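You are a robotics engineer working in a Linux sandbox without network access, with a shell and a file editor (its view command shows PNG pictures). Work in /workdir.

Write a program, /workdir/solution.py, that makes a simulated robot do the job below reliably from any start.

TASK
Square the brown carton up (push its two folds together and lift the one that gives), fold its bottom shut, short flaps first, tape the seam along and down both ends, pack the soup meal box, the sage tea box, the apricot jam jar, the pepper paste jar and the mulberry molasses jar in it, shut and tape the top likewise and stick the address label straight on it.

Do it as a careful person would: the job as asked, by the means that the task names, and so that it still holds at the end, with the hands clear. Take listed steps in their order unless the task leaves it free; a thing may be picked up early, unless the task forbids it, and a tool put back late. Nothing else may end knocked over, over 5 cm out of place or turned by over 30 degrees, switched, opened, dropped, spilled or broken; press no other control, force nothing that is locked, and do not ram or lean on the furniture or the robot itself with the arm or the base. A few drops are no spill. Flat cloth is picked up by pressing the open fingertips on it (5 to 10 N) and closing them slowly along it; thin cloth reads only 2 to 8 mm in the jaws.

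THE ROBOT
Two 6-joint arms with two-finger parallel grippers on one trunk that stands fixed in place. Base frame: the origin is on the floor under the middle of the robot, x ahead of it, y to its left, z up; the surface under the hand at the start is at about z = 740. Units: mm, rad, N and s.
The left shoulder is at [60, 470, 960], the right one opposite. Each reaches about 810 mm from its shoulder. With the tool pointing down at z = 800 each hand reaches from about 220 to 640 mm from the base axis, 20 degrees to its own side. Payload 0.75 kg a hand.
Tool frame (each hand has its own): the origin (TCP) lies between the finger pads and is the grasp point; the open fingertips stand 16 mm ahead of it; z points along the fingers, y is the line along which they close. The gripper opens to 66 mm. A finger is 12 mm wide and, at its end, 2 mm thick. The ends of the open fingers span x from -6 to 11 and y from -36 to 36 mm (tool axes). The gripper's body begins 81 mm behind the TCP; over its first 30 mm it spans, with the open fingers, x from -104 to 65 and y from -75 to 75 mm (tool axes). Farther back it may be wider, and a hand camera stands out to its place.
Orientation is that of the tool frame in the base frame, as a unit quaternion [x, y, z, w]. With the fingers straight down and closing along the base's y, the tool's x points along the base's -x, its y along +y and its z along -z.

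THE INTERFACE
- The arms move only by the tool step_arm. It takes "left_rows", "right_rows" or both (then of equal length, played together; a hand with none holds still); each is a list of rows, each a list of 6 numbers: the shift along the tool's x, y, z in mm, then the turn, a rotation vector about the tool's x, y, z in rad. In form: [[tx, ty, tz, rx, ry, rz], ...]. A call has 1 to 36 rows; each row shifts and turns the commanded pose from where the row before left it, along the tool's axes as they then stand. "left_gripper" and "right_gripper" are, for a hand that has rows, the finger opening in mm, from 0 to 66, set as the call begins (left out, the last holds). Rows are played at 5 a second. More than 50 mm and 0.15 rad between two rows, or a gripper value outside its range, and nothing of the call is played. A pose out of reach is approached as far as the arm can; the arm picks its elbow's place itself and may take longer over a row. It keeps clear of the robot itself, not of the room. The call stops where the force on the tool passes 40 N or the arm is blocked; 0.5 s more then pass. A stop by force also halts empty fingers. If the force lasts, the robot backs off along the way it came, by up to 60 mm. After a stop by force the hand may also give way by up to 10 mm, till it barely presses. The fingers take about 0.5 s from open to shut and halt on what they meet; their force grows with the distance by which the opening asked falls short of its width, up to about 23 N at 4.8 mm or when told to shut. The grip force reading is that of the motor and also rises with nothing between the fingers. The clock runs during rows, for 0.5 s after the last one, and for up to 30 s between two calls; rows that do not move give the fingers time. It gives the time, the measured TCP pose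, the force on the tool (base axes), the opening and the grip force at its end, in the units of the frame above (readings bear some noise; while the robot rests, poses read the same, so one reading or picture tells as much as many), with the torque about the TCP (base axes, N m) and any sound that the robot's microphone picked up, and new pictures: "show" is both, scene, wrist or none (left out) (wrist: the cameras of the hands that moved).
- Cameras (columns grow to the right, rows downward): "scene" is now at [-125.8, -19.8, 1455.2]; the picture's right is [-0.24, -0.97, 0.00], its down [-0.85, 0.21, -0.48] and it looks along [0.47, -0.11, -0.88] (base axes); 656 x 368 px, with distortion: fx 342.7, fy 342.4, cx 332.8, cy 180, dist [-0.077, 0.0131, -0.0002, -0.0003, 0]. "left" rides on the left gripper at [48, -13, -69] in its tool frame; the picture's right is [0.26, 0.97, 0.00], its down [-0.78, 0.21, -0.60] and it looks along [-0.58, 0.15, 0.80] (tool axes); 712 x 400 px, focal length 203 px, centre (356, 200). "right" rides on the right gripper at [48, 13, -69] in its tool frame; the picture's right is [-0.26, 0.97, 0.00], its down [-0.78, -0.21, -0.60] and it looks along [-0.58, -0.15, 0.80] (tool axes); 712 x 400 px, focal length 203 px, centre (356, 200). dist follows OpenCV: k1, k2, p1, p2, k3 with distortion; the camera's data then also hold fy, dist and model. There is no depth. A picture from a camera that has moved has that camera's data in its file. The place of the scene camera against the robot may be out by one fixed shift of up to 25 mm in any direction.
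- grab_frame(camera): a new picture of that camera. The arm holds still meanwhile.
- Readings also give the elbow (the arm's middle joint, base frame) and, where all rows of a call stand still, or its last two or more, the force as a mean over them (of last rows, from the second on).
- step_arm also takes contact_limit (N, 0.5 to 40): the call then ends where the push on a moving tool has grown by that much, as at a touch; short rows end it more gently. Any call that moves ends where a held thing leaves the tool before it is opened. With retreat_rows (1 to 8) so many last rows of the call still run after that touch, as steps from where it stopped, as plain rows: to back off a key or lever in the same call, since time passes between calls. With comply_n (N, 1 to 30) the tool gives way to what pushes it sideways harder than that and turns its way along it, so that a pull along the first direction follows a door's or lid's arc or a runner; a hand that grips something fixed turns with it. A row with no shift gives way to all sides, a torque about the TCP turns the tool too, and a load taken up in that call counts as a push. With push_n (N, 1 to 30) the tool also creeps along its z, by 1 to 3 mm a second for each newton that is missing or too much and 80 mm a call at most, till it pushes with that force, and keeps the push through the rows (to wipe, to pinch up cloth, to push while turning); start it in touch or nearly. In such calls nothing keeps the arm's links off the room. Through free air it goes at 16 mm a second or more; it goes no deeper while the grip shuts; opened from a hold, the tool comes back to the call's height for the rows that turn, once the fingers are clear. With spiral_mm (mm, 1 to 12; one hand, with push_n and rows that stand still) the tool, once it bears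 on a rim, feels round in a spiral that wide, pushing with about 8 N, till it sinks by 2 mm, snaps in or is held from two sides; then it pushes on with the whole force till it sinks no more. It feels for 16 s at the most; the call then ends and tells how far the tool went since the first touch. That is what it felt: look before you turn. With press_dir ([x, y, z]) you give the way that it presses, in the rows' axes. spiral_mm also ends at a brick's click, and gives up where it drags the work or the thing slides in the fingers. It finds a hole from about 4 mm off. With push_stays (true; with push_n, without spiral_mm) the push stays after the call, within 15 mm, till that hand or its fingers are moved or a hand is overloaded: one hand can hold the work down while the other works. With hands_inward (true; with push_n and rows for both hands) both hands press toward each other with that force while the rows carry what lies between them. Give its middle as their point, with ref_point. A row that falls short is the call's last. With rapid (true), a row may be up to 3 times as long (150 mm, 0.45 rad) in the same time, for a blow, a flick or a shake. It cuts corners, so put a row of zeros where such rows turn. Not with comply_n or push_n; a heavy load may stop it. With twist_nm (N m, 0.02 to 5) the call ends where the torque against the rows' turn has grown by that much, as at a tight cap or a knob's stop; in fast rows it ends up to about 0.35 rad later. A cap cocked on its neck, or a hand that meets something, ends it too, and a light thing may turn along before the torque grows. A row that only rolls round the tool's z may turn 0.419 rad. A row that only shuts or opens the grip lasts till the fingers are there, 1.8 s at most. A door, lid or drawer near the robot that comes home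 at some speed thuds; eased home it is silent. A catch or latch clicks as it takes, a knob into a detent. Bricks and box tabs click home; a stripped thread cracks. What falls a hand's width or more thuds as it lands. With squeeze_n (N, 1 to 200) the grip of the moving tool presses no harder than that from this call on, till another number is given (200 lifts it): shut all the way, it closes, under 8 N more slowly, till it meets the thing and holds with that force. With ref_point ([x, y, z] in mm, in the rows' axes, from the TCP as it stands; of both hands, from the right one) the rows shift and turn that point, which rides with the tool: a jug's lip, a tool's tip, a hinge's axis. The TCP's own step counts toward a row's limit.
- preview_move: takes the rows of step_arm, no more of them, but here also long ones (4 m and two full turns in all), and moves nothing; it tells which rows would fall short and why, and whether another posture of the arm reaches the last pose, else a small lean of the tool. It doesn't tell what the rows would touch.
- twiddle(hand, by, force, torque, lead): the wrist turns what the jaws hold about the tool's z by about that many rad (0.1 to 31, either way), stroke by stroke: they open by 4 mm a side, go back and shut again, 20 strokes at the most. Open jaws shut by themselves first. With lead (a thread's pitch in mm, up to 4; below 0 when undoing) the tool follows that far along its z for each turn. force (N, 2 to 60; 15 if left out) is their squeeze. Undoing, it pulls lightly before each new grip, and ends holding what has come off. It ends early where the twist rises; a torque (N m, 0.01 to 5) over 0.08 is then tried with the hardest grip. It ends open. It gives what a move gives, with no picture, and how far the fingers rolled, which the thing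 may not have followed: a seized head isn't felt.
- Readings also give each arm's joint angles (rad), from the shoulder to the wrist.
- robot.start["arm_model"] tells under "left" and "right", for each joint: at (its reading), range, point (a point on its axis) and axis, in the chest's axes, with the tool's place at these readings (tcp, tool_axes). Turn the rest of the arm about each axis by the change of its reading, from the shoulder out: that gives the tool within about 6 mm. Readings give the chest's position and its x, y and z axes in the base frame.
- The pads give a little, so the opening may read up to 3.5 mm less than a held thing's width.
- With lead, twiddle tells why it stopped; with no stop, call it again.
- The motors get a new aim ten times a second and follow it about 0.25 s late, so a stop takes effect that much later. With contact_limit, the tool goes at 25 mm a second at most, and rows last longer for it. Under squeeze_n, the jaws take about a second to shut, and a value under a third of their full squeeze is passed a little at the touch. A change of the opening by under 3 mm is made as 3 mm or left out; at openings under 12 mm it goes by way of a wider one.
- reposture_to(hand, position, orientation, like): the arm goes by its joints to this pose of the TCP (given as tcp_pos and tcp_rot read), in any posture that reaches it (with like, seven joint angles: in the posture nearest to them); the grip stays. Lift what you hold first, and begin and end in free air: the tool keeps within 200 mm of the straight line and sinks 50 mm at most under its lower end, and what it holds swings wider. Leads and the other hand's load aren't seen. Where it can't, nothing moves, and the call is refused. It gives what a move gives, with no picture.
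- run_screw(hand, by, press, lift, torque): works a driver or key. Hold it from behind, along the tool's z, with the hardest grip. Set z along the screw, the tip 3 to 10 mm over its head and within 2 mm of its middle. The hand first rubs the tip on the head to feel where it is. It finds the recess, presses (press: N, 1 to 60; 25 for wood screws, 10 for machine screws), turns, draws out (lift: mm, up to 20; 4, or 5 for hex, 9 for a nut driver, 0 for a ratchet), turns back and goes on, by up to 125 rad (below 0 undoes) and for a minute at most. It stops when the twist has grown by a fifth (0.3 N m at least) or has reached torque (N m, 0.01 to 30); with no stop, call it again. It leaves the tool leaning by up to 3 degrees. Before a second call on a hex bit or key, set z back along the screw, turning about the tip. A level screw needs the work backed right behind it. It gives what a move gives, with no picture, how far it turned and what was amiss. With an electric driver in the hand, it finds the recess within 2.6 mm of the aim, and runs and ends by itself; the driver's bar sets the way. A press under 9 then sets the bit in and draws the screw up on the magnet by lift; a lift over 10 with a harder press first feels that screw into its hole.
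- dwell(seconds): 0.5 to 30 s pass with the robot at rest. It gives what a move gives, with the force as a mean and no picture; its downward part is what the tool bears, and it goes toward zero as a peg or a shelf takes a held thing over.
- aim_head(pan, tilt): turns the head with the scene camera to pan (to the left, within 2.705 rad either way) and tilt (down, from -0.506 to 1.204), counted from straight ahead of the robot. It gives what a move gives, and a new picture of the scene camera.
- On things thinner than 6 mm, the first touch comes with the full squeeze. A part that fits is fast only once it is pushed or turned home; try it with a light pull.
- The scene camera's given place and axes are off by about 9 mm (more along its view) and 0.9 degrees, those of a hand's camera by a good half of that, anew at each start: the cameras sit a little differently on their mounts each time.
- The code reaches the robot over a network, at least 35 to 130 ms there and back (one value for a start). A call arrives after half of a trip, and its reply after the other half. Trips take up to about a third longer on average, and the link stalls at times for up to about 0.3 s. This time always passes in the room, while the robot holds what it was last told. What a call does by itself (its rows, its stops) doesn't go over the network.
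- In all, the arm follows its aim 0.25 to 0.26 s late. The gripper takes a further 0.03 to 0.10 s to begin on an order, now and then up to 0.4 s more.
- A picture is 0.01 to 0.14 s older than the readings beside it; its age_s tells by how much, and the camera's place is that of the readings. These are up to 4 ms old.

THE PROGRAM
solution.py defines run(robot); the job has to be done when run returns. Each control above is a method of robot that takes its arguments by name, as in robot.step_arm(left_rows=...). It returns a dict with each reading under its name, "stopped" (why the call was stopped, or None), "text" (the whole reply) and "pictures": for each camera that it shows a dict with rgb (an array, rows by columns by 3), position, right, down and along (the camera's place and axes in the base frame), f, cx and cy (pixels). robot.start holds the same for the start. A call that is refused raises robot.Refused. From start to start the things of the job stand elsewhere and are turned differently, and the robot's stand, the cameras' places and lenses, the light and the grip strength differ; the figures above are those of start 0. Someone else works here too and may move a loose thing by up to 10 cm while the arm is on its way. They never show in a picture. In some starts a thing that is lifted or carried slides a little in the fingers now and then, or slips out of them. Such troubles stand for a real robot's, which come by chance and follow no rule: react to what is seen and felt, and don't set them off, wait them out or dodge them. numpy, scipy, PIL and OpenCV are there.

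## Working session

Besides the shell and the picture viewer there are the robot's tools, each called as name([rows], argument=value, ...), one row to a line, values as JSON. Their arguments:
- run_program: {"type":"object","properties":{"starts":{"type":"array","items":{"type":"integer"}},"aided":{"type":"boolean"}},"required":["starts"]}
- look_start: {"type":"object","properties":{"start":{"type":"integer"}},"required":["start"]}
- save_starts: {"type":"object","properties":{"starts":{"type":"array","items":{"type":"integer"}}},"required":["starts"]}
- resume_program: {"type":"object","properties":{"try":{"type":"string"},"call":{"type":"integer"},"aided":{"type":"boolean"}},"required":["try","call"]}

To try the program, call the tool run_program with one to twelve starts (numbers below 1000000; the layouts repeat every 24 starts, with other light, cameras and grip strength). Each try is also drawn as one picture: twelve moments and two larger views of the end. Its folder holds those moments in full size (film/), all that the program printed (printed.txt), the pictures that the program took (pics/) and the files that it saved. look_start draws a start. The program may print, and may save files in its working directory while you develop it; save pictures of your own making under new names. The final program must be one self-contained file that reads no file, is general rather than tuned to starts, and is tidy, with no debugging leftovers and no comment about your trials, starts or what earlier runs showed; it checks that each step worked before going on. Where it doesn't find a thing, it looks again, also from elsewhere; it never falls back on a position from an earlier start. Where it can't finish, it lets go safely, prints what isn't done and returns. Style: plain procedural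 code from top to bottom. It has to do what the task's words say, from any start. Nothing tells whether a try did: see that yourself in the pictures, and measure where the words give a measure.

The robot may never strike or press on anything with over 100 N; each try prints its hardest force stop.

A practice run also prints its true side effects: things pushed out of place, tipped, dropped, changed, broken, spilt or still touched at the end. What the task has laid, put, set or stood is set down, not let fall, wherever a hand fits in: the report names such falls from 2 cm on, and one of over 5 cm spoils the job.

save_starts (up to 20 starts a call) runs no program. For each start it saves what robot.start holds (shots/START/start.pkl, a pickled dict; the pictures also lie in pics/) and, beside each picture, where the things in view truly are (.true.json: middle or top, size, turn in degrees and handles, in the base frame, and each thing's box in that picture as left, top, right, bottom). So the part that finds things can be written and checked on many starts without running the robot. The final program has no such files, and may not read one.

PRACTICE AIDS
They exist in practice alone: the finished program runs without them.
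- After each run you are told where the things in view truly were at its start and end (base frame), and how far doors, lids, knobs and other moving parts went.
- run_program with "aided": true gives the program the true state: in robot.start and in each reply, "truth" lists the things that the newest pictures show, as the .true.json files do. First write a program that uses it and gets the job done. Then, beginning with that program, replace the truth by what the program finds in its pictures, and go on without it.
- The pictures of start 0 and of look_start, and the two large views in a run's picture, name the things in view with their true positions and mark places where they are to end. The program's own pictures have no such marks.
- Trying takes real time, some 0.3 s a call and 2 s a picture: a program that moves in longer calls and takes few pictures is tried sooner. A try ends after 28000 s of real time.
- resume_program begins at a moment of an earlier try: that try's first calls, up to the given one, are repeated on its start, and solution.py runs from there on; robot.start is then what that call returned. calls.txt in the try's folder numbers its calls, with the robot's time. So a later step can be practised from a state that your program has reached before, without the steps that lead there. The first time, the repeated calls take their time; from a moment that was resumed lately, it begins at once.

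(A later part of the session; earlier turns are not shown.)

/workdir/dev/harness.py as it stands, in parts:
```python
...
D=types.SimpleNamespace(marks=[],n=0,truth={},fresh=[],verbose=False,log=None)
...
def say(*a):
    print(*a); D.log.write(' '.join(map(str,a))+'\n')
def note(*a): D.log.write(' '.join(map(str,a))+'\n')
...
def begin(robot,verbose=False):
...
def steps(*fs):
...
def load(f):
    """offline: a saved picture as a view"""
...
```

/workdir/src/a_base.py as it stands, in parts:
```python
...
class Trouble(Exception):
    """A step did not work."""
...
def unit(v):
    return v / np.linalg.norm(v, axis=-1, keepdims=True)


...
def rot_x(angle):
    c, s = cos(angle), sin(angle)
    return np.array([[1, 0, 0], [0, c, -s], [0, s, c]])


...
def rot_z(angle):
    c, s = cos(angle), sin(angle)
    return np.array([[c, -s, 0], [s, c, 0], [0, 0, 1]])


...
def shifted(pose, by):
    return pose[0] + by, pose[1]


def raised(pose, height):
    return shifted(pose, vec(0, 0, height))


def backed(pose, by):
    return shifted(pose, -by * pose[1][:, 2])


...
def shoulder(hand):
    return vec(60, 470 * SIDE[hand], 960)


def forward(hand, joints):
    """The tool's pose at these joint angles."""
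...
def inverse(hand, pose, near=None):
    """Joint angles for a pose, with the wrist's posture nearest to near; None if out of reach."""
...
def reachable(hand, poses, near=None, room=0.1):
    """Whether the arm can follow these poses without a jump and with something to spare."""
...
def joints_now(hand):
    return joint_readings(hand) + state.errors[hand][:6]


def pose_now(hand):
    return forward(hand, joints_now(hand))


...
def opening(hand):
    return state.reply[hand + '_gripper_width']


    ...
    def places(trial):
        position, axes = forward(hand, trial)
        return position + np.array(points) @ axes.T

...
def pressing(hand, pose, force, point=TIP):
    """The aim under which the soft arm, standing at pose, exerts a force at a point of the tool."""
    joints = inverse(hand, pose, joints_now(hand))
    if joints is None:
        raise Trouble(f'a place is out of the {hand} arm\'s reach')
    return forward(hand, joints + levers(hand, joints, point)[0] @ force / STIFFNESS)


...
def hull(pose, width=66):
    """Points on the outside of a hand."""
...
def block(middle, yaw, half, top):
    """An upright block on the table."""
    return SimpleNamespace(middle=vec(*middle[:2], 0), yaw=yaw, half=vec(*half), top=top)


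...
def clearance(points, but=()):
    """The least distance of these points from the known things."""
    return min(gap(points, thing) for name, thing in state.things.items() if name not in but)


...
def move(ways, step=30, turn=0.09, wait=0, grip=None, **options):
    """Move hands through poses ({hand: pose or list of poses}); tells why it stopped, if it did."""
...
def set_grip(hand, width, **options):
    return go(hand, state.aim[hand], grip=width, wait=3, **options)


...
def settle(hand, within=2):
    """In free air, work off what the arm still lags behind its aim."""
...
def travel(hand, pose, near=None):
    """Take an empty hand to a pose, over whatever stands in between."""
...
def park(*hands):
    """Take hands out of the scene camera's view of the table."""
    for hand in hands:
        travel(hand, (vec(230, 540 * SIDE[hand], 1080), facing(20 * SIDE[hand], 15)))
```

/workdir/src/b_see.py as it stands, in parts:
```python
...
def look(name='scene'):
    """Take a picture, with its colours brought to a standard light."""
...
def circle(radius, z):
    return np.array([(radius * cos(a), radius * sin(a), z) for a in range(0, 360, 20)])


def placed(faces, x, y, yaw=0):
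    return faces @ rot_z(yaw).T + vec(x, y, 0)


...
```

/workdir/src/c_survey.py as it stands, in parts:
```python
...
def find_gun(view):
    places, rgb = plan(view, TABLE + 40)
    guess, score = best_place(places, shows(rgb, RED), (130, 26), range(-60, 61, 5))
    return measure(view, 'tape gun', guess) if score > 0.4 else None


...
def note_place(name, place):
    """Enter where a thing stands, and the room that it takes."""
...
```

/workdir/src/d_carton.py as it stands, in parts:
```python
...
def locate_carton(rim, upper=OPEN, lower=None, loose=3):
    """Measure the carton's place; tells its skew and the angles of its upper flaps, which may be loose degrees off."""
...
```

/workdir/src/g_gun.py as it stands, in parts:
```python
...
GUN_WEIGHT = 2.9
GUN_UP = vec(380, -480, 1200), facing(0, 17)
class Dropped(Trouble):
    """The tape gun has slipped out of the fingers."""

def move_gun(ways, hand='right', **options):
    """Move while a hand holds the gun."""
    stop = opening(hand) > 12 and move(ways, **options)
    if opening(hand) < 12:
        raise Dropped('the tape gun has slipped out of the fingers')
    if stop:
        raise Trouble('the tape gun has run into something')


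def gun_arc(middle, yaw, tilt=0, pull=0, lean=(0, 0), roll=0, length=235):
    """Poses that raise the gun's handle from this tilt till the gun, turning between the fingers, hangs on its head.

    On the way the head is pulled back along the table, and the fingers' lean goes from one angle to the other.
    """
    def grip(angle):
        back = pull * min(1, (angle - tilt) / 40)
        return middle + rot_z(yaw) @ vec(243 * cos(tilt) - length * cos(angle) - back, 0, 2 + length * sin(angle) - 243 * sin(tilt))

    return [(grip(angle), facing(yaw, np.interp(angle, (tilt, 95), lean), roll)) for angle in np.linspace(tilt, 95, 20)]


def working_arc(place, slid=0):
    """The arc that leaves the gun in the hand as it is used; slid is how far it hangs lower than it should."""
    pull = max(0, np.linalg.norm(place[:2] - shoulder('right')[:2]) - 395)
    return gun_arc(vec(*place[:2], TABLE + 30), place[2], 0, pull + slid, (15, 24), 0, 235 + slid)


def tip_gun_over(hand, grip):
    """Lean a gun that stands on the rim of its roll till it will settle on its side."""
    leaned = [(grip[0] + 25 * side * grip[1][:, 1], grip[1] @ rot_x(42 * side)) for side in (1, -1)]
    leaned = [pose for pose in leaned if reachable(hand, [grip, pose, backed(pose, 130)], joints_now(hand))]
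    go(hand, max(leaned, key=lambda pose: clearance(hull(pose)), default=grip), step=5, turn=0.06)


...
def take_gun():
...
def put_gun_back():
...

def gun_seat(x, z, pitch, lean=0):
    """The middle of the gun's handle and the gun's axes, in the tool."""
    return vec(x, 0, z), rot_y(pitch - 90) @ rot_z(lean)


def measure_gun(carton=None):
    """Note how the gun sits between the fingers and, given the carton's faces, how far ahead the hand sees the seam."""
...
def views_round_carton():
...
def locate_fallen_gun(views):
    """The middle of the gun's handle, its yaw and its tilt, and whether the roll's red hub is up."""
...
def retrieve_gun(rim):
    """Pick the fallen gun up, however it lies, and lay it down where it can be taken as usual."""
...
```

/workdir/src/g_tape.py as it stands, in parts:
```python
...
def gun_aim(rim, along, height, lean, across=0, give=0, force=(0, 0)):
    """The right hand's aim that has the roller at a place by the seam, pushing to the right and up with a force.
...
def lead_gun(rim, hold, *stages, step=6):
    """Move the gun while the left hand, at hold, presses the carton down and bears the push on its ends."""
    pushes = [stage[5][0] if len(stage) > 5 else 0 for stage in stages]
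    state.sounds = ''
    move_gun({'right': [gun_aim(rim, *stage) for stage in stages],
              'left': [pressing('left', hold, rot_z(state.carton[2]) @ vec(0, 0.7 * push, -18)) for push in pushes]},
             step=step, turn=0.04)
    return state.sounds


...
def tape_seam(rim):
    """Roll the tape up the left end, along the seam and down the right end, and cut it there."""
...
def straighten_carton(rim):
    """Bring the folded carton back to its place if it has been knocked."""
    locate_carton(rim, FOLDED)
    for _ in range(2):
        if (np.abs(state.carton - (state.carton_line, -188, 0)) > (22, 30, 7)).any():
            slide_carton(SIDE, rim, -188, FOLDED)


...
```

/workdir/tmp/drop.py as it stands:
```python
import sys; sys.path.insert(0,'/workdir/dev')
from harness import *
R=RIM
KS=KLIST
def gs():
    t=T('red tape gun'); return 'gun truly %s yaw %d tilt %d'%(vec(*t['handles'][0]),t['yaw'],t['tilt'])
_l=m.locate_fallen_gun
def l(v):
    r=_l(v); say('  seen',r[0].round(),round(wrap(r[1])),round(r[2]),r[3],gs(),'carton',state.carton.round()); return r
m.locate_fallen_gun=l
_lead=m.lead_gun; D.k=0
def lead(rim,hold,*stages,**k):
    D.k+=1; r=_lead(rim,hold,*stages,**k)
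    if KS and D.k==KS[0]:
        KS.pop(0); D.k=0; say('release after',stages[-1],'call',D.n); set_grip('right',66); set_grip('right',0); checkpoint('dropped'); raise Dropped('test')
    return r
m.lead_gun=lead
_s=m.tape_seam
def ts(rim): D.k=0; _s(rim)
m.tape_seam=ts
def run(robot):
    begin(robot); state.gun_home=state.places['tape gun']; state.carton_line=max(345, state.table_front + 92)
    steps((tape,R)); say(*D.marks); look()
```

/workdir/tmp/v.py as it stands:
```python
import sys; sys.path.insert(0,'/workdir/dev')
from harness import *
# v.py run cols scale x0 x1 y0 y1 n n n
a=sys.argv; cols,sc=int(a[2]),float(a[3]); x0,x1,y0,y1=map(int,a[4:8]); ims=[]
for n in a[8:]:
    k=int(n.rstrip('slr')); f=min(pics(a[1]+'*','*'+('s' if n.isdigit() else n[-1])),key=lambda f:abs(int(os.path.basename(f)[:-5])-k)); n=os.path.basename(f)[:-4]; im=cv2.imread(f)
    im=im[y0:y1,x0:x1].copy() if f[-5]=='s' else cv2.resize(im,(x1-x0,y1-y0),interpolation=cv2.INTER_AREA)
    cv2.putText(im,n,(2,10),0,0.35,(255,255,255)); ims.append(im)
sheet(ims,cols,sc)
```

```bash
cd /workdir; python3 - <<'E'
s=open('tmp/drop.py').read()
s=s[:s.index('def run')]+'''def once():
    try: take_gun(); tape_seam(R); put_gun_back()
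    except Dropped: retrieve_gun(R); straighten_carton(R); say('  recovered',state.carton.round())
def run(robot):
    begin(robot); state.gun_home=state.places['tape gun']; state.carton_line=max(345, state.table_front + 92)
    steps(*[once]*len(KS)); say(*D.marks); look()
'''
open('tmp/drop2.py','w').write(s)
E
sed -i 's/drop.py/${3:-drop2}.py/' mkdrop; ./mkdrop 6,9,11,7,1,4,2
```

```text
(no output)
```

resume_program(try="153_start49", call=207, aided=true)

```text
start 49: the program ran to its end; ended at 500 s after 60 calls; force stops 0; side effects: pc gun is still touched; picture: runs/160_start49/film.png
truly, at the start (base frame, mm): brown carton middle [395.0, -125.0, 742.0], turned -90.0 degrees; soup meal box middle [389.0, 46.0, 754.0], turned 100.0 degrees; brown carton inside top [350.0, -125.0, 818.0], turned -90.0 degrees; sage tea box middle [405.0, 160.0, 753.0], turned -90.0 degrees; apricot jam jar middle [375.0, 254.0, 770.0], turned 74.0 degrees; pepper paste jar middle [564.0, -27.0, 770.0], turned -94.0 degrees; mulberry molasses jar middle [284.0, 251.0, 770.0], turned -175.0 degrees; address label middle [520.0, 85.0, 815.0], turned -90.0 degrees; brown carton left bottom flap middle [310.0, -90.0, 748.0], turned to 0.0 degrees (shut 90.0, open 0.0); brown carton front bottom flap middle [306.0, -125.0, 742.0], turned to 0.0 degrees (shut 90.0, open 0.0); brown carton left wall middle [395.0, -90.0, 748.0], turned to 2.0 degrees (shut 90.0, open 0.0); label feeder middle [546.0, 85.0, 777.0], turned -90.0 degrees; brown carton back bottom flap middle [306.0, -275.0, 751.0], turned to 0.0 degrees (shut 90.0, open 0.0); brown carton back wall middle [395.0, -275.0, 751.0], turned to 178.0 degrees (shut 90.0, open 0.0); brown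 carton left top flap middle [480.0, -90.0, 748.0], turned to 0.0 degrees (shut 90.0, open 0.0); brown carton front top flap middle [484.0, -125.0, 742.0], turned to 0.0 degrees (shut 90.0, open 0.0)
truly, at the end (base frame, mm): brown carton middle [290.0, -276.0, 866.0], turned -79.0 degrees; soup meal box middle [523.0, 430.0, 754.0], turned 0.0 degrees; brown carton inside top [366.0, -261.0, 911.0], turned -79.0 degrees; sage tea box middle [404.0, 430.0, 753.0], turned 180.0 degrees; apricot jam jar middle [375.0, 254.0, 770.0], turned 74.0 degrees; pepper paste jar middle [583.0, 355.0, 770.0], turned 147.0 degrees; mulberry molasses jar middle [284.0, 251.0, 770.0], turned -175.0 degrees; address label middle [520.0, 85.0, 815.0], turned -90.0 degrees; brown carton right bottom flap middle [378.0, -332.0, 913.0], turned to 89.7 degrees (shut 90.0, open 0.0); brown carton right wall middle [387.0, -369.0, 866.0], turned to 91.3 degrees (shut 90.0, open 0.0); brown carton front bottom flap middle [328.0, -269.0, 918.0], turned to 89.3 degrees (shut 90.0, open 0.0); brown carton back bottom flap middle [403.0, -251.0, 917.0], turned to 89.6 degrees (shut 90.0, open 0.0); brown carton right top flap middle [386.0, -369.0, 782.0], turned to 0.0 degrees (shut 90.0, open 0.0); brown carton front top flap middle [290.0, -276.0, 778.0], turned to -0.7 degrees (shut 90.0, open 0.0); brown carton left bottom flap middle [352.0, -187.0, 913.0], turned to 89.7 degrees (shut 90.0, open 0.0); brown carton back wall middle [440.0, -243.0, 866.0], turned to 88.7 degrees (shut 90.0, open 0.0)
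truly, parts that move: brown carton left bottom flap turns from 90 (shut) to 0 (open) degrees: 0 at the start, 0 to 90 on the way, 89.7 at the end; brown carton front bottom flap turns from 90 (shut) to 0 (open) degrees: 0 at the start, 0 to 90.3 on the way, 89.3 at the end; brown carton left wall turns from 90 (shut) to 0 (open) degrees: 2 at the start, 2 to 91.3 on the way, 91.3 at the end; brown carton back bottom flap turns from 90 (shut) to 0 (open) degrees: 0 at the start, 0 to 90.3 on the way, 89.6 at the end; brown carton back wall turns from 90 (shut) to 0 (open) degrees: 178 at the start, 88.7 to 178 on the way, 88.7 at the end; brown carton left top flap turns from 90 (shut) to 0 (open) degrees: 0 at the start, 0 to 0 on the way, 0 at the end; brown carton front top flap turns from 90 (shut) to 0 (open) degrees: 0 at the start, -1.3 to 0 on the way, -0.7 at the end; brown carton right wall turns from 90 (shut) to 0 (open) degrees: 88.3 at the start, 88.3 to 91.3 on the way, 91.3 at the end
release after (-98, 15, 26, -2, 5, (0, -7)) call 236
  seen [184. -64. 845.] 37 24 False gun truly [187. -65. 846.] yaw 34 tilt 151 carton [ 364. -261.   11.]
FAILED once Trouble('the fallen tape gun cannot be picked up') [('once', 23), ('retrieve_gun', 224)]
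dropped 238 failed 265
```

View /workdir/runs/160_start49/film.png

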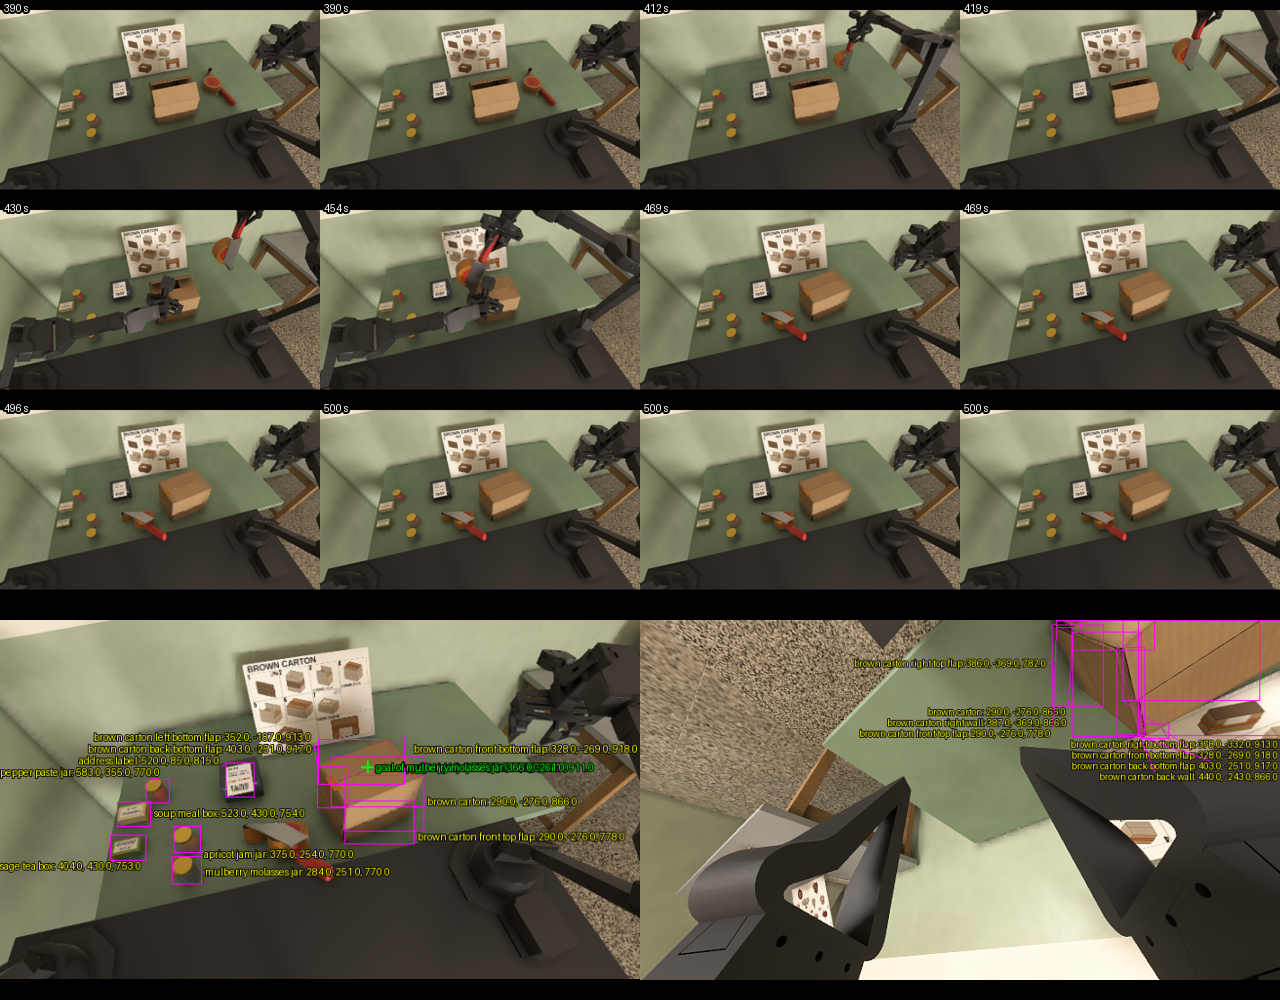

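```bash
cd /workdir; sed -n '/^def righting_way/,/^def lies_ready/p' src/g_gun.py; sed -n '/^def note_place/,/^def /p' src/c_survey.py; cat src/d_carton.py | sed -n '/^def locate_carton/,$p'; python3 - <<'E'
import pickle,numpy as np
s=pickle.load(open('/workdir/runs/160_start49/st/0265.pkl','rb'))['state']
for k,v in s['things'].items(): print(k,v.middle.round(),round(v.yaw),v.half,v.top)
print(s['table_front'])
E
```

```text
def righting_way(hand, middle, yaw, tilt, face_up):
    """The arcs and the way between them by which a hand can lay the fallen gun face up in a free place; or None."""
    hanging = np.vstack([circle(80, -125), circle(45, -240)])
    spots = [((400, -520), turn) for turn in (0, -40, 40)] if hand == 'right' else [((330, 90), 90)]
    for (spot, turn), pull, roll in itertools.product(spots, range(0, 301, 60), (0, 180)):
        up = gun_arc(middle, yaw, tilt, pull, roll=roll)
        down = gun_arc(placed(vec(-100, 0, TABLE + 45), *spot, turn), turn, lean=(15, 35), roll=roll + 180 * (not face_up))
        if not reachable(hand, [backed(up[0], 100)] + up) or not reachable(hand, down) or clearance(hull(up[0])) < -5:
            continue
        for height in range(40, 241, 40):
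            ends = [inverse(hand, raised(arc[-1], height)) for arc in (up, down)]
            if min(map(joint_room, ends)) > 0.1:
                way = [forward(hand, joints) for joints in np.linspace(*ends, 20)]
                if reachable(hand, way) and min(clearance(pose[0] + hanging) for pose in way[2:]) > min(0, clearance(way[0][0] + hanging)) - 1:
                    return up, way, down
    return None


def lies_ready(middle, yaw, tilt, face_up):
def note_place(name, place):
    """Enter where a thing stands, and the room that it takes."""
    state.places[name] = x, y, yaw = place = vec(*place)
    if name in GOODS:
        state.things[name] = block(place, yaw, vec(*GOODS[name][:2]) / 2, TABLE + GOODS[name][2])
    else:
        middle, half, top = {'flat carton': ((0, -75), (128, 187), 8), 'tape gun': ((90, 17), (155, 63), 58),
                             'label': ((15, 0), (72, 60), 76)}[name]
        state.things[name] = block(placed(vec(*middle, 0), x, y, yaw), yaw, half, TABLE + top)


def views_from_elsewhere():
def locate_carton(rim, upper=OPEN, lower=None, loose=3):
    """Measure the carton's place; tells its skew and the angles of its upper flaps, which may be loose degrees off."""
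    lower = (SHUT if rim == TOP_RIM else OPEN) if lower is None else lower
    for view in views_from_elsewhere():
        guess = match_carton(view, carton_faces(rim, upper, lower, 0), state.carton)
        figures, share = fit(lambda f: [(view, placed(carton_faces(rim, f[4:], lower, f[3]), *f[:3]), CARD)],
                             (*guess, 0, *upper), (15, 15, 8, 15 if rim is LYING else 3, *[loose] * 4), (16, 9, 5, 3))
        note('      share %.2f' % share)
        if share > (0.5 if view.shot.name == 'scene' else 0.75):
            state.carton = figures[:3]
            faces = carton_faces(rim, figures[4:], lower, figures[3]).reshape(-1, 3)
            low, high = faces.min(0), faces.max(0)
            state.things['carton'] = block(placed((low + high) / 2, *state.carton), figures[2], (high - low)[:2] / 2, high[2])
            return figures[3], figures[4:]
    raise Trouble('the carton is not as it should be')
stand [100.   0.   0.] 0 [100. 700.] 835
leaflet [ 738. -274.    0.] 0 [ 70. 165.] 970
label [526.  87.   0.] 1 [72. 60.] 816
apricot jam jar [365. 254.   0.] 0 [26. 26.] 801
pepper paste jar [580. 357.   0.] 30 [26. 26.] 801
mulberry molasses jar [274. 250.   0.] 0 [26. 26.] 801
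sage tea box [400. 432.   0.] 0 [25. 40.] 766
soup meal box [520. 432.   0.] 0 [26.  42.5] 768
carton [ 364. -261.    0.] 11 [ 77.93997643 116.05942377] 963.8454045175954
222
```

```bash
cd /workdir; python3 - <<'E'
p='src/g_gun.py'; s=open(p).read()
a=s.index('def move_gun'); b=s.index('def gun_arc')
s=s[:a]+'''def move_gun(way, left_way=None, **options):
    """Move the right hand, which holds the gun, and with it the left one if that has a way too."""
    stop = opening('right') > 12 and move({'right': way, 'left': left_way} if left_way else {'right': way}, **options)
    if opening('right') < 12:
        raise Dropped('the tape gun has slipped out of the fingers')
    if stop:
        raise Trouble('the tape gun has run into something')


'''+s[b:]
a=s.index('def tip_gun_over'); b=s.index('def gun_seat')
s=s[:a]+'''def tip_gun_over(grip):
    """Lean a gun that stands on the rim of its roll till it will settle on its side."""
    leaned = [(grip[0] + 25 * side * grip[1][:, 1], grip[1] @ rot_x(42 * side)) for side in (1, -1)]
    leaned = [pose for pose in leaned if reachable('right', [grip, pose, backed(pose, 130)], joints_now('right'))]
    go('right', max(leaned, key=lambda pose: clearance(hull(pose)), default=grip), step=5, turn=0.06)


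def raise_gun(arc):
    """Take the handle lightly, lead it along an arc and grip it hard; tells if the fingers found it."""
    go('right', backed(arc[0], 40), step=20)
    settle('right')
    go('right', arc[0], step=8, contact_limit=20)
    go('right', state.aim['right'], wait=8, grip=0, squeeze_n=10)
    if not 17 < opening('right') < 29:
        if 29 <= opening('right') < 45:
            tip_gun_over(arc[0])
        set_grip('right', 66, squeeze_n=200)
        go('right', backed(state.aim['right'], 130))
        return False
    state.load['right'] = GUN_WEIGHT, (0, 0, 0)
    state.things.pop('tape gun', None)
    move_gun(arc[1:], step=15)
    set_grip('right', 0, squeeze_n=200)
    return True


def lower_gun(arc):
    """Stand the hanging gun on its head, lower its handle along an arc and let go."""
    move_gun(raised(arc[-1], 35), step=25, turn=0.06)
    move_gun(arc[::-1], step=12)
    state.load['right'] = NO_LOAD
    set_grip('right', 66)
    go('right', backed(arc[0], 120))


def take_gun():
    for _ in range(5):
        was = state.places['tape gun']
        travel('right', backed(working_arc(was)[0], 130))
        set_grip('right', 66)
        place = find_gun(look('right'))
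        if place is None:
            raise Dropped('the tape gun is not where it lay')
        note_place('tape gun', place)
        if np.linalg.norm(place[:2] - was[:2]) < 20 and raise_gun(working_arc(place)):
            move_gun([raised(state.aim['right'], 35), GUN_UP], step=22, turn=0.06)
            state.gun = vec(-3, 3, 17)
            return measure_gun()
    raise Trouble('the tape gun cannot be picked up')


def put_gun_back():
    move_gun(GUN_UP, step=25, turn=0.06)
    measure_gun()
    lower_gun(working_arc(state.gun_home, max(0, state.gun[1] - 8)))
    note_place('tape gun', state.gun_home)
    park('right')


'''+s[b:]
a=s.index('def righting_way')
s=s[:a]+'''def righting_ways(middle, yaw, tilt, face_up):
    """Ways to lay the fallen gun face up on the right: their merit, the arc up, the way through the air, the arc down."""
    hanging = np.vstack([circle(80, -125), circle(45, -240)])
    spot = vec(400, min(-520, state.carton[1] - 280), 0)
    for lean, pull, roll in itertools.product((0, 35, -35), range(-120, 361, 60), (0, 180)):
        up = gun_arc(middle, yaw, tilt, pull, (lean, 0), roll)
        if not reachable('right', [backed(up[0], 100)] + up):
            continue
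        room = min(10, *(clearance(hull(pose), ['stand']) for pose in [backed(up[0], 60)] + up))
        for turn, height in itertools.product((0, -35, 35), (40, 110, 180, 250)):
            down = gun_arc(spot + rot_z(turn) @ vec(-100, 0, TABLE + 45), turn, 0, 0, (15, 35), roll + 180 * (not face_up))
            ends = [inverse('right', raised(arc[-1], height)) for arc in (up, down)]
            if min(map(joint_room, ends)) > 0.1:
                way = [forward('right', joints) for joints in np.linspace(*ends, 14)]
                if reachable('right', up[-1:] + way + down[::-1]):
                    swung = min(10, *(clearance(pose[0] + hanging) for pose in way))
                    yield 3 * room + swung - abs(pull) / 30 - abs(lean) / 10 - abs(turn) / 10 - height / 50, up, way, down


def lies_ready(middle, yaw, tilt, face_up):
    """Whether the gun lies so that it can be taken as usual."""
    return (face_up and abs(tilt) < 10 and abs(yaw) < 45 and middle[1] < state.carton[1] - 200
            and reachable('right', working_arc(vec(*middle[:2], yaw))))


def retrieve_gun(rim):
    """Pick the fallen gun up, however it lies, and lay it down where it can be taken as usual."""
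    state.things.pop('tape gun', None)
    for _ in range(7):
        for hand in SIDE:
            state.load[hand] = NO_LOAD
            go(hand, pose_now(hand), wait=3, grip=66, squeeze_n=200)
            if clearance(hull(pose_now(hand))) < 150:
                go(hand, backed(raised(pose_now(hand), 20), 50), step=15)
            park(hand)
        locate_carton(rim, FOLDED)
        lying = locate_fallen_gun(views_round_carton())
        if lies_ready(*lying):
            return note_place('tape gun', (*lying[0][:2], lying[1]))
        ways = list(righting_ways(*lying))
        if not ways:
            break
        _, up, way, down = max(ways, key=lambda way: way[0])
        note('      merit %.0f of %d' % (_, len(ways)))
        travel('right', backed(up[0], 100))
        with contextlib.suppress(Trouble):
            if raise_gun(up):
                move_gun(way, step=22, turn=0.06)
                lower_gun(down)
    raise Trouble('the fallen tape gun cannot be picked up')
'''
open(p,'w').write(s)
p='src/g_tape.py'; s=open(p).read()
s=s.replace("""    move_gun({'right': [gun_aim(rim, *stage) for stage in stages],
              'left': [pressing('left', hold, rot_z(state.carton[2]) @ vec(0, 0.7 * push, -18)) for push in pushes]},
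             step=step, turn=0.04)""","""    move_gun([gun_aim(rim, *stage) for stage in stages],
             [pressing('left', hold, rot_z(state.carton[2]) @ vec(0, 0.7 * push, -18)) for push in pushes], step=step, turn=0.04)""")
open(p,'w').write(s)
E
cat > tmp/rw.py <<'E'
import sys; sys.path.insert(0,'/workdir/dev')
from harness import *
vars(state).update(pickle.load(open('/workdir/runs/160_start49/st/0265.pkl','rb'))['state'])
t=time.time(); w=list(righting_ways(vec(184,-64,845),37,24,False)); print(len(w),max(x[0] for x in w),time.time()-t)
state.carton=vec(345,-188,0); state.things['carton']=block((345,-188),0,(78,116),920)
rng=np.random.default_rng(0); n=0
while n<40:
    mid=vec(rng.uniform(230,660),rng.uniform(-700,200),765); yaw=rng.uniform(-180,180); up=rng.random()<.5
    P=placed(np.array([(x,0,0) for x in range(-64,240,20)]),*mid[:2],yaw)+vec(0,0,760)
    if clearance(P)<15 or P[:,0].max()>720: continue
    n+=1; w=list(righting_ways(mid,yaw,0,up)); b=max([x[0] for x in w],default=-999)
    if b<10: print(mid.round(),round(yaw),up,len(w),round(b))
E
time python3 tmp/rw.py
```

```text
138 4.222269898380131 1.1712348461151123
[ 599. -670.  765.] 83 True 0 -999
[288. -51. 765.] 9 True 50 -160
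[ 578. -196.  765.] -76 True 0 -999
[ 580. -157.  765.] 56 False 5 -42
[447. -22. 765.] 149 True 0 -999
[235. -58. 765.] 78 False 47 -99
[ 478. -218.  765.] 62 False 50 -127
[ 615. -657.  765.] -109 False 0 -999
[ 583. -341.  765.] -74 True 0 -999
[ 498. -167.  765.] -57 True 0 -999
[ 588. -113.  765.] -91 False 0 -999
[419.  -4. 765.] 0 True 0 -999
real	0m38.331s
user	0m38.385s
sys	0m0.072s
```

```bash
cd /workdir; python3 - <<'E'
p='src/g_gun.py'; s=open(p).read()
s=s.replace("""    for lean, pull, roll in itertools.product((0, 35, -35), range(-120, 361, 60), (0, 180)):
        up = gun_arc(middle, yaw, tilt, pull, (lean, 0), roll)
""","""    inward = unit((shoulder('right') - middle) * (1, 1, 0))
    for lean, pull, drift, roll in itertools.product((0, 35, -35), range(0, 301, 75), (0, 90, 180), (0, 180)):
        up = gun_arc(middle, yaw, tilt, pull, (lean, 0), roll)
        up = [shifted(pose, drift * inward * part ** 3) for pose, part in zip(up, np.linspace(0, 1, len(up)))]
""").replace("3 * room + swung - abs(pull) / 30 - abs(lean) / 10 - abs(turn) / 10 - height / 50","3 * room + swung - (pull + 3 * drift + 3 * abs(lean) + 3 * abs(turn) + height) / 40")
open(p,'w').write(s)
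E
sed -i 's/if b<10:/if b<5:/' tmp/rw.py; time python3 tmp/rw.py
```

```text
356 -10.112522772622633 3.0140113830566406
[288. -51. 765.] 9 True 230 -107
[ 580. -157.  765.] 56 False 35 -23
[447. -22. 765.] 149 True 0 -999
[235. -58. 765.] 78 False 120 -105
[ 478. -218.  765.] 62 False 190 -118
[ 588. -113.  765.] -91 False 0 -999
[419.  -4. 765.] 0 True 50 -42
real	1m17.755s
user	1m17.784s
sys	0m0.096s
```

```bash
cd /workdir; python3 - <<'E'
p='src/g_gun.py'; s=open(p).read()
a=s.index('def righting_ways'); b=s.index('def lies_ready')
s=s[:a]+'''def lifting_arcs(middle, yaw, tilt):
    """The arcs within reach that raise the fallen gun, best first, each with the hand's roll."""
    inward, arcs = unit((shoulder('right') - middle) * (1, 1, 0)), []
    for lean, cant, pull, drift, roll in itertools.product((0, 35, -35), (0, 15, -15), range(0, 301, 75), (0, 90, 180), (0, 180)):
        arc = [(position + drift * inward * part ** 3, axes @ rot_x(cant * (1 - part)))
               for (position, axes), part in zip(gun_arc(middle, yaw, tilt, pull, (lean, 0), roll), np.linspace(0, 1, 20))]
        if reachable('right', [backed(arc[0], 100)] + arc + [raised(arc[-1], 40)]):
            room = min(10, *(clearance(hull(pose), ['stand']) for pose in [backed(arc[0], 60)] + arc))
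            arcs.append((pull / 3 + drift + abs(lean) + 8 * abs(cant) - 30 * room, arc, roll))
    return [(arc, roll) for _, arc, roll in sorted(arcs, key=lambda entry: entry[0])]


def righting_way(middle, yaw, tilt, face_up):
    """The arc up, the way through the air and the arc down that lay the fallen gun face up on the right."""
    hanging = np.vstack([circle(80, -125), circle(45, -240)])
    spot = vec(400, min(-520, state.carton[1] - 280), TABLE + 45)
    for (up, roll), turn, height in itertools.product(lifting_arcs(middle, yaw, tilt), (0, -35, 35), range(40, 251, 70)):
        down = gun_arc(spot - rot_z(turn) @ vec(100, 0, 0), turn, 0, 0, (15, 35), roll + 180 * (not face_up))
        ends = [inverse('right', raised(arc[-1], height)) for arc in (up, down)]
        if min(map(joint_room, ends)) > 0.1:
            way = [forward('right', joints) for joints in np.linspace(*ends, 14)]
            room = [clearance(pose[0] + hanging) for pose in way]
            if reachable('right', up[-1:] + way + down[::-1]) and min(room) >= min(5, room[0], room[-1]):
                return up, way, down
    raise Trouble('the fallen tape gun is out of reach')


'''+s[b:]
a=s.index("        ways = list(righting_ways"); b=s.index("        travel('right', backed(up[0], 100))")
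s=s[:a]+"        up, way, down = righting_way(*lying)\n"+s[b:]
open(p,'w').write(s)
E
cat > tmp/rw.py <<'E'
import sys; sys.path.insert(0,'/workdir/dev')
from harness import *
vars(state).update(pickle.load(open('/workdir/runs/160_start49/st/0265.pkl','rb'))['state'])
hanging = np.vstack([circle(80, -125), circle(45, -240)])
def tr(*a):
    t=time.time()
    try: up,way,down=righting_way(*a)
    except Trouble: return -999,0,0
    return round(min(clearance(hull(p),['stand']) for p in up)),round(min(clearance(p[0]+hanging) for p in way)),round(time.time()-t)
print(tr(vec(184,-64,845),37,24,False))
state.carton=vec(345,-188,0); state.things['carton']=block((345,-188),0,(78,116),920)
rng=np.random.default_rng(0); n=0
while n<40:
    mid=vec(rng.uniform(230,660),rng.uniform(-700,200),765); yaw=rng.uniform(-180,180); up=rng.random()<.5
    P=placed(np.array([(x,0,0) for x in range(-64,240,20)]),*mid[:2],yaw)+vec(0,0,760)
    if clearance(P)<15 or P[:,0].max()>720: continue
    n+=1; b=tr(mid,yaw,0,up)
    if min(b[:2])<0 or b[2]>5: print(mid.round(),round(yaw),up,b)
E
time python3 tmp/rw.py; ./mkdrop 6,9,11,7,1,4,2
```

```text
(-999, 0, 0)
[ 495. -355.  765.] 179 False (24, -4, 1)
[288. -51. 765.] 9 True (-22, -34, 2)
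[ 455. -620.  765.] 173 False (153, -34, 1)
[ 367. -531.  765.] 62 True (58, -4, 2)
[ 580. -157.  765.] 56 False (7, -21, 1)
[447. -22. 765.] 149 True (-18, -34, 0)
[235. -58. 765.] 78 False (-13, 21, 1)
[ 478. -218.  765.] 62 False (-8, -55, 1)
[ 341. -559.  765.] 76 False (62, -39, 1)
[ 467. -527.  765.] -156 False (128, -18, 1)
[419.  -4. 765.] 0 True (-8, -42, 0)
real	0m50.184s
user	0m50.282s
sys	0m0.060s
```

resume_program(try="153_start49", call=207, aided=true)

```text
start 49: the program ran to its end; ended at 687 s after 168 calls; force stops 0; side effects: pc gun is still touched; picture: runs/161_start49/film.png
truly, at the start (base frame, mm): brown carton middle [395.0, -125.0, 742.0], turned -90.0 degrees; soup meal box middle [389.0, 46.0, 754.0], turned 100.0 degrees; brown carton inside top [350.0, -125.0, 818.0], turned -90.0 degrees; sage tea box middle [405.0, 160.0, 753.0], turned -90.0 degrees; apricot jam jar middle [375.0, 254.0, 770.0], turned 74.0 degrees; pepper paste jar middle [564.0, -27.0, 770.0], turned -94.0 degrees; mulberry molasses jar middle [284.0, 251.0, 770.0], turned -175.0 degrees; address label middle [520.0, 85.0, 815.0], turned -90.0 degrees; brown carton left bottom flap middle [310.0, -90.0, 748.0], turned to 0.0 degrees (shut 90.0, open 0.0); brown carton front bottom flap middle [306.0, -125.0, 742.0], turned to 0.0 degrees (shut 90.0, open 0.0); brown carton left wall middle [395.0, -90.0, 748.0], turned to 2.0 degrees (shut 90.0, open 0.0); label feeder middle [546.0, 85.0, 777.0], turned -90.0 degrees; brown carton back bottom flap middle [306.0, -275.0, 751.0], turned to 0.0 degrees (shut 90.0, open 0.0); brown carton back wall middle [395.0, -275.0, 751.0], turned to 178.0 degrees (shut 90.0, open 0.0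); brown carton left top flap middle [480.0, -90.0, 748.0], turned to 0.0 degrees (shut 90.0, open 0.0); brown carton front top flap middle [484.0, -125.0, 742.0], turned to 0.0 degrees (shut 90.0, open 0.0)
truly, at the end (base frame, mm): brown carton middle [285.0, -217.0, 866.0], turned -88.0 degrees; soup meal box middle [523.0, 430.0, 754.0], turned 0.0 degrees; brown carton inside top [362.0, -214.0, 911.0], turned -88.0 degrees; sage tea box middle [404.0, 430.0, 753.0], turned 180.0 degrees; apricot jam jar middle [375.0, 254.0, 770.0], turned 74.0 degrees; pepper paste jar middle [583.0, 355.0, 770.0], turned 147.0 degrees; mulberry molasses jar middle [284.0, 251.0, 770.0], turned -175.0 degrees; address label middle [520.0, 85.0, 815.0], turned -90.0 degrees; brown carton right bottom flap middle [364.0, -287.0, 913.0], turned to 89.6 degrees (shut 90.0, open 0.0); brown carton right wall middle [366.0, -325.0, 866.0], turned to 90.4 degrees (shut 90.0, open 0.0); brown carton front bottom flap middle [323.0, -216.0, 918.0], turned to 89.1 degrees (shut 90.0, open 0.0); brown carton right top flap middle [366.0, -325.0, 782.0], turned to 0.0 degrees (shut 90.0, open 0.0); brown carton back bottom flap middle [400.0, -212.0, 918.0], turned to 89.1 degrees (shut 90.0, open 0.0); brown carton back wall middle [439.0, -210.0, 866.0], turned to 89.6 degrees (shut 90.0, open 0.0); brown carton front top flap middle [284.0, -217.0, 778.0], turned to -1.0 degrees (shut 90.0, open 0.0)
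truly, parts that move: brown carton left bottom flap turns from 90 (shut) to 0 (open) degrees: 0 at the start, 0 to 90 on the way, 89.6 at the end; brown carton front bottom flap turns from 90 (shut) to 0 (open) degrees: 0 at the start, 0 to 90.3 on the way, 89.1 at the end; brown carton left wall turns from 90 (shut) to 0 (open) degrees: 2 at the start, 2 to 90.4 on the way, 90.4 at the end; brown carton back bottom flap turns from 90 (shut) to 0 (open) degrees: 0 at the start, 0 to 90.3 on the way, 89.1 at the end; brown carton back wall turns from 90 (shut) to 0 (open) degrees: 178 at the start, 89.6 to 178 on the way, 89.6 at the end; brown carton left top flap turns from 90 (shut) to 0 (open) degrees: 0 at the start, 0 to 0 on the way, -0 at the end; brown carton front top flap turns from 90 (shut) to 0 (open) degrees: 0 at the start, -1.1 to 0 on the way, -1 at the end; brown carton right wall turns from 90 (shut) to 0 (open) degrees: 88.3 at the start, 88.3 to 90.4 on the way, 90.4 at the end
release after (-98, 15, 26, -2, 5, (0, -7)) call 236
  seen [177. -22. 845.] 26 25 False gun truly [181. -21. 850.] yaw 19 tilt 149 carton [ 360. -215.    2.]
  seen [180. -18. 847.] 25 26 False gun truly [182. -17. 850.] yaw 18 tilt 149 carton [ 360. -215.    2.]
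  seen [181. -15. 846.] 23 23 False gun truly [183. -13. 850.] yaw 17 tilt 149 carton [ 360. -215.    2.]
  seen [182. -11. 847.] 24 26 False gun truly [184. -11. 849.] yaw 17 tilt 150 carton [ 360. -215.    2.]
FAILED once Trouble('the fallen tape gun is out of reach') [('once', 23), ('retrieve_gun', 223), ('righting_way', 200)]
dropped 238 failed 373
```

```bash
cd /workdir; ./lg 161 dropped | cut -c1-150 | grep "raise_gun\|tip_gun\|move_gun" | head -14;  python3 tmp/v.py 161 2 2.5 170 420 130 330 250 373
```

```text
#269 raise_gun r[184 -19 884] F[-1 1 2] w66 lag [1 0 1]
#270 raise_gun r[185 -20 851] F[0 1 9] w66 lag [1 -1 8]
#271 raise_gun r[182 -17 852] F[-1 3 7] w32 lag [-1 2 8]
#272 tip_gun_over r[182 -17 852] F[0 3 7] w32 lag [-1 2 8]
#274 raise_gun r[187 -19 979] F[0 1 -3] w65 lag [3 0 6]
#305 raise_gun r[186 -15 884] F[-1 2 2] w65 lag [-1 0 -1]
#306 raise_gun r[186 -15 851] F[-1 -1 8] w65 lag [-1 -1 6]
#307 raise_gun r[184 -12 852] F[-1 3 7] w32 lag [-2 2 6]
#308 tip_gun_over r[184 -12 852] F[-1 3 7] w32 lag [-2 2 6]
#310 raise_gun r[187 -13 981] F[0 1 -3] w66 lag [1 2 5]
#341 raise_gun r[188 -13 885] F[0 2 3] w66 lag [1 -1 1]
#342 raise_gun r[189 -13 851] F[0 -2 8] w66 lag [2 -2 7]
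#343 raise_gun r[187 -10 852] F[-1 3 7] w32 lag [-1 2 7]
#344 tip_gun_over r[187 -10 852] F[-2 2 7] w32 lag [-1 2 7]
```

```bash
cd /workdir; python3 - <<'E'
p='src/g_gun.py'; s=open(p).read()
s=s.replace("""    if not 17 < opening('right') < 29:
        if 29 <= opening('right') < 45:
            tip_gun_over(arc[0])
""","""    if not 17 < opening('right') < 42:
""")
s=s.replace("""    state.load['right'] = NO_LOAD
    set_grip('right', 66)
    go('right', backed(arc[0], 120))
""","""    state.load['right'] = NO_LOAD
    if opening('right') > 29:
        tip_gun_over(arc[0])
    set_grip('right', 66)
    go('right', backed(state.aim['right'], 120))
""")
open(p,'w').write(s)
E
cat > tmp/q.py <<'E'
import sys; sys.path.insert(0,'/workdir/dev')
from harness import *
vars(state).update(pickle.load(open('/workdir/runs/161_start49/st/0373.pkl','rb'))['state'])
hanging = np.vstack([circle(80, -125), circle(45, -240)])
A=lifting_arcs(vec(182,-11,847),24,26); print(len(A))
for up,roll in A[:2]:
  for turn in (0,-35,35):
    for height in (40,110,180):
        down = gun_arc(vec(400,-520,785) - rot_z(turn) @ vec(100, 0, 0), turn, 0, 0, (15, 35), roll + 180)
        ends = [inverse('right', raised(arc[-1], height)) for arc in (up, down)]
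        if min(map(joint_room, ends)) <= 0.1: print(roll,turn,height,[None if e is None else e.round(1) for e in ends]); continue
        way = [forward('right', joints) for joints in np.linspace(*ends, 14)]
        print(roll,turn,height,reachable('right', up[-1:] + way + down[::-1]),np.round([clearance(pose[0] + hanging) for pose in way]))
E
python3 tmp/q.py
```

```text
168
0 0 40 [array([ 1.2,  0.7,  0.6, -0. ,  1.8,  0.8]), array([-0.1,  0.1,  1.5,  0.1,  0.9,  3. ])]
0 0 110 [None, array([-0.1,  0.1,  1.3,  0.1,  1.1,  3. ])]
0 0 180 [None, array([-0.1,  0.2,  0.9,  0.1,  1.4,  3. ])]
0 -35 40 True [ 18.  22. -12. -41. -44. -19.   9.  29.  23.  15.  14.  40.  72. 105.]
0 -35 110 [None, array([-0.2,  0.1,  1.3, -0.3,  1.2, -2.7])]
0 -35 180 [None, array([-0.2,  0.2,  1. , -0.2,  1.4, -2.8])]
0 35 40 True [ 18.  29.   5. -23. -42. -50. -46. -32. -15.  -3.   6.  15.  31.  50.]
0 35 110 [None, array([-0.1,  0.1,  1.4,  0.4,  1.2,  2.4])]
0 35 180 [None, array([-0.1,  0.2,  1. ,  0.4,  1.5,  2.5])]
180 0 40 True [ 18.  28.   0. -31. -39. -36. -12.  12.  30.  24.  15.  12.  20.  43.]
180 0 110 [None, array([-0.1,  0.1,  1.3,  0.1,  1.1, -0.1])]
180 0 180 [None, array([-0.1,  0.2,  0.9,  0.1,  1.4, -0.1])]
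180 -35 40 True [ 18.  22. -12. -41. -44. -19.   9.  29.  23.  15.  14.  40.  72. 105.]
180 -35 110 [None, array([-0.2,  0.1,  1.3, -0.3,  1.2,  0.4])]
180 -35 180 [None, array([-0.2,  0.2,  1. , -0.2,  1.4,  0.4])]
180 35 40 True [ 18.  29.   5. -23. -42. -50. -46. -32. -15.  -3.   6.  15.  31.  50.]
180 35 110 [None, array([-0.1,  0.1,  1.4,  0.4,  1.2, -0.7])]
180 35 180 [None, array([-0.1,  0.2,  1. ,  0.4,  1.5, -0.6])]
```

```bash
cd /workdir; python3 - <<'E'
p='src/g_gun.py'; s=open(p).read()
a=s.index('def righting_way'); b=s.index('def lies_ready')
s=s[:a]+'''def righting_ways(middle, yaw, tilt, face_up):
    """Arcs up, ways through the air and arcs down that lay the fallen gun face up on the right."""
    spot, aloft = vec(400, min(-520, state.carton[1] - 280), TABLE + 45), vec(200, -400, 1190)
    for (up, roll), turn in itertools.product(lifting_arcs(middle, yaw, tilt), (0, -35, 35)):
        down = gun_arc(spot - rot_z(turn) @ vec(100, 0, 0), turn, 0, 0, (15, 35), roll + 180 * (not face_up))
        ends = [inverse('right', raised(arc[-1], 40)) for arc in (up, down)]
        direct = [forward('right', joints) for joints in np.linspace(*ends, 19)]
        for detour in (0, 0.25, 0.5, 0.75):
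            way = [shifted(pose, detour * sin(10 * k) ** 0.7 * (aloft - pose[0])) for k, pose in enumerate(direct)]
            if reachable('right', up[-1:] + way + down[::-1]):
                yield up, way, down


def hanging_room(way):
    """How much room, up to what it needs, the hanging gun has at each pose of a way."""
    return [min(5, clearance(position + np.vstack([circle(80, -125), circle(45, -240)]))) for position, _ in way]


'''+s[b:]
s=s.replace("""        up, way, down = righting_way(*lying)
""","""        ways = list(itertools.islice(righting_ways(*lying), 40))
        if not ways:
            break
        up, way, down = max(ways, key=lambda ways: sum(hanging_room(ways[1])))
""")
open(p,'w').write(s)
s=open('tmp/rw.py').read()
s=s.replace("    try: up,way,down=righting_way(*a)\n    except Trouble: return -999,0,0\n","    ways = list(itertools.islice(righting_ways(*a), 40))\n    if not ways: return -999,0,0\n    up, way, down = max(ways, key=lambda ways: sum(hanging_room(ways[1])))\n")
open('tmp/rw.py','w').write(s)
E
time python3 tmp/rw.py
```

```text
(41, -42, 2)
[ 495. -355.  765.] 179 False (24, -4, 1)
[288. -51. 765.] 9 True (-22, -53, 1)
[ 367. -531.  765.] 62 True (65, -4, 1)
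[ 580. -157.  765.] 56 False (7, -21, 1)
[447. -22. 765.] 149 True (-18, -34, 1)
[235. -58. 765.] 78 False (-11, -35, 1)
[ 478. -218.  765.] 62 False (-8, -55, 1)
[ 341. -559.  765.] 76 False (65, -4, 1)
[419.  -4. 765.] 0 True (-8, -42, 1)
real	0m41.681s
user	0m41.812s
sys	0m0.052s
```

```bash
cd /workdir; ./mkdrop 6,9,11,7,1,4,2
```

```text
(no output)
```

resume_program(try="153_start49", call=207, aided=true)

```text
start 49: the program ran to its end; ended at 873 s after 297 calls; force stops 0; side effects: none; picture: runs/162_start49/film.png
truly, at the start (base frame, mm): brown carton middle [395.0, -125.0, 742.0], turned -90.0 degrees; soup meal box middle [389.0, 46.0, 754.0], turned 100.0 degrees; brown carton inside top [350.0, -125.0, 818.0], turned -90.0 degrees; sage tea box middle [405.0, 160.0, 753.0], turned -90.0 degrees; apricot jam jar middle [375.0, 254.0, 770.0], turned 74.0 degrees; pepper paste jar middle [564.0, -27.0, 770.0], turned -94.0 degrees; mulberry molasses jar middle [284.0, 251.0, 770.0], turned -175.0 degrees; address label middle [520.0, 85.0, 815.0], turned -90.0 degrees; brown carton left bottom flap middle [310.0, -90.0, 748.0], turned to 0.0 degrees (shut 90.0, open 0.0); brown carton front bottom flap middle [306.0, -125.0, 742.0], turned to 0.0 degrees (shut 90.0, open 0.0); brown carton left wall middle [395.0, -90.0, 748.0], turned to 2.0 degrees (shut 90.0, open 0.0); label feeder middle [546.0, 85.0, 777.0], turned -90.0 degrees; brown carton back bottom flap middle [306.0, -275.0, 751.0], turned to 0.0 degrees (shut 90.0, open 0.0); brown carton back wall middle [395.0, -275.0, 751.0], turned to 178.0 degrees (shut 90.0, open 0.0); brown carton left top flap middle [480.0, -90.0, 748.0], turned to 0.0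 degrees (shut 90.0, open 0.0); brown carton front top flap middle [484.0, -125.0, 742.0], turned to 0.0 degrees (shut 90.0, open 0.0)
truly, at the end (base frame, mm): brown carton middle [280.0, -223.0, 866.0], turned -83.0 degrees; soup meal box middle [523.0, 430.0, 754.0], turned 0.0 degrees; brown carton inside top [356.0, -214.0, 911.0], turned -83.0 degrees; sage tea box middle [404.0, 430.0, 753.0], turned 180.0 degrees; apricot jam jar middle [375.0, 254.0, 770.0], turned 74.0 degrees; pepper paste jar middle [583.0, 355.0, 770.0], turned 147.0 degrees; mulberry molasses jar middle [284.0, 251.0, 770.0], turned -175.0 degrees; address label middle [520.0, 85.0, 815.0], turned -90.0 degrees; brown carton left bottom flap middle [347.0, -140.0, 913.0], turned to 89.7 degrees (shut 90.0, open 0.0); brown carton front bottom flap middle [318.0, -218.0, 918.0], turned to 89.3 degrees (shut 90.0, open 0.0); brown carton left wall middle [342.0, -102.0, 866.0], turned to 90.4 degrees (shut 90.0, open 0.0); brown carton back bottom flap middle [394.0, -208.0, 918.0], turned to 89.4 degrees (shut 90.0, open 0.0); red tape gun middle [260.0, -31.0, 767.0], turned 82.0 degrees; brown carton front top flap middle [279.0, -223.0, 778.0], turned to -1.2 degrees (shut 90.0, open 0.0); brown carton left top flap middle [342.0, -102.0, 782.0], turned to 0.0 degrees (shut 90.0, open 0.0); brown carton back wall middle [432.0, -203.0, 866.0], turned to 89.6 degrees (shut 90.0, open 0.0)
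truly, parts that move: brown carton left bottom flap turns from 90 (shut) to 0 (open) degrees: 0 at the start, 0 to 90 on the way, 89.7 at the end; brown carton front bottom flap turns from 90 (shut) to 0 (open) degrees: 0 at the start, 0 to 90.3 on the way, 89.3 at the end; brown carton left wall turns from 90 (shut) to 0 (open) degrees: 2 at the start, 2 to 90.4 on the way, 90.4 at the end; brown carton back bottom flap turns from 90 (shut) to 0 (open) degrees: 0 at the start, 0 to 90.3 on the way, 89.4 at the end; brown carton back wall turns from 90 (shut) to 0 (open) degrees: 178 at the start, 89.6 to 178 on the way, 89.6 at the end; brown carton left top flap turns from 90 (shut) to 0 (open) degrees: 0 at the start, 0 to 0 on the way, 0 at the end; brown carton front top flap turns from 90 (shut) to 0 (open) degrees: 0 at the start, -1.4 to 0 on the way, -1.2 at the end; brown carton right wall turns from 90 (shut) to 0 (open) degrees: 88.3 at the start, 88.3 to 90.4 on the way, 90.4 at the end
release after (-98, 15, 26, -2, 5, (0, -7)) call 236
  seen [202. -64. 835.] 64 16 False gun truly [204. -60. 834.] yaw 63 tilt 156 carton [ 355. -214.    7.]
#272 raise_gun.move_gun r[ 172 -110  902] F[ 0 -2  0] w4 STOP stopped in row 7 (right hand): the held thing left the tool; the comma
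  seen [ 225. -133.  772.] 84 -1 False gun truly [ 230. -121.  761.] yaw 82 tilt 176 carton [ 355. -214.    7.]
  seen [ 225. -134.  772.] 83 -5 False gun truly [ 230. -121.  761.] yaw 82 tilt 176 carton [ 355. -214.    7.]
  seen [ 225. -133.  773.] 84 -1 False gun truly [ 230. -121.  761.] yaw 82 tilt 176 carton [ 355. -214.    7.]
  seen [ 223. -131.  767.] 83 -6 False gun truly [ 230. -121.  761.] yaw 82 tilt 176 carton [ 355. -214.    7.]
  seen [ 224. -132.  768.] 83 -5 False gun truly [ 230. -121.  761.] yaw 82 tilt 176 carton [ 355. -214.    7.]
  seen [ 224. -132.  768.] 83 -6 False gun truly [ 230. -121.  761.] yaw 82 tilt 176 carton [ 355. -214.    7.]
FAILED once Trouble('the fallen tape gun cannot be picked up') [('once', 23), ('retrieve_gun', 235)]
dropped 238 failed 502
```

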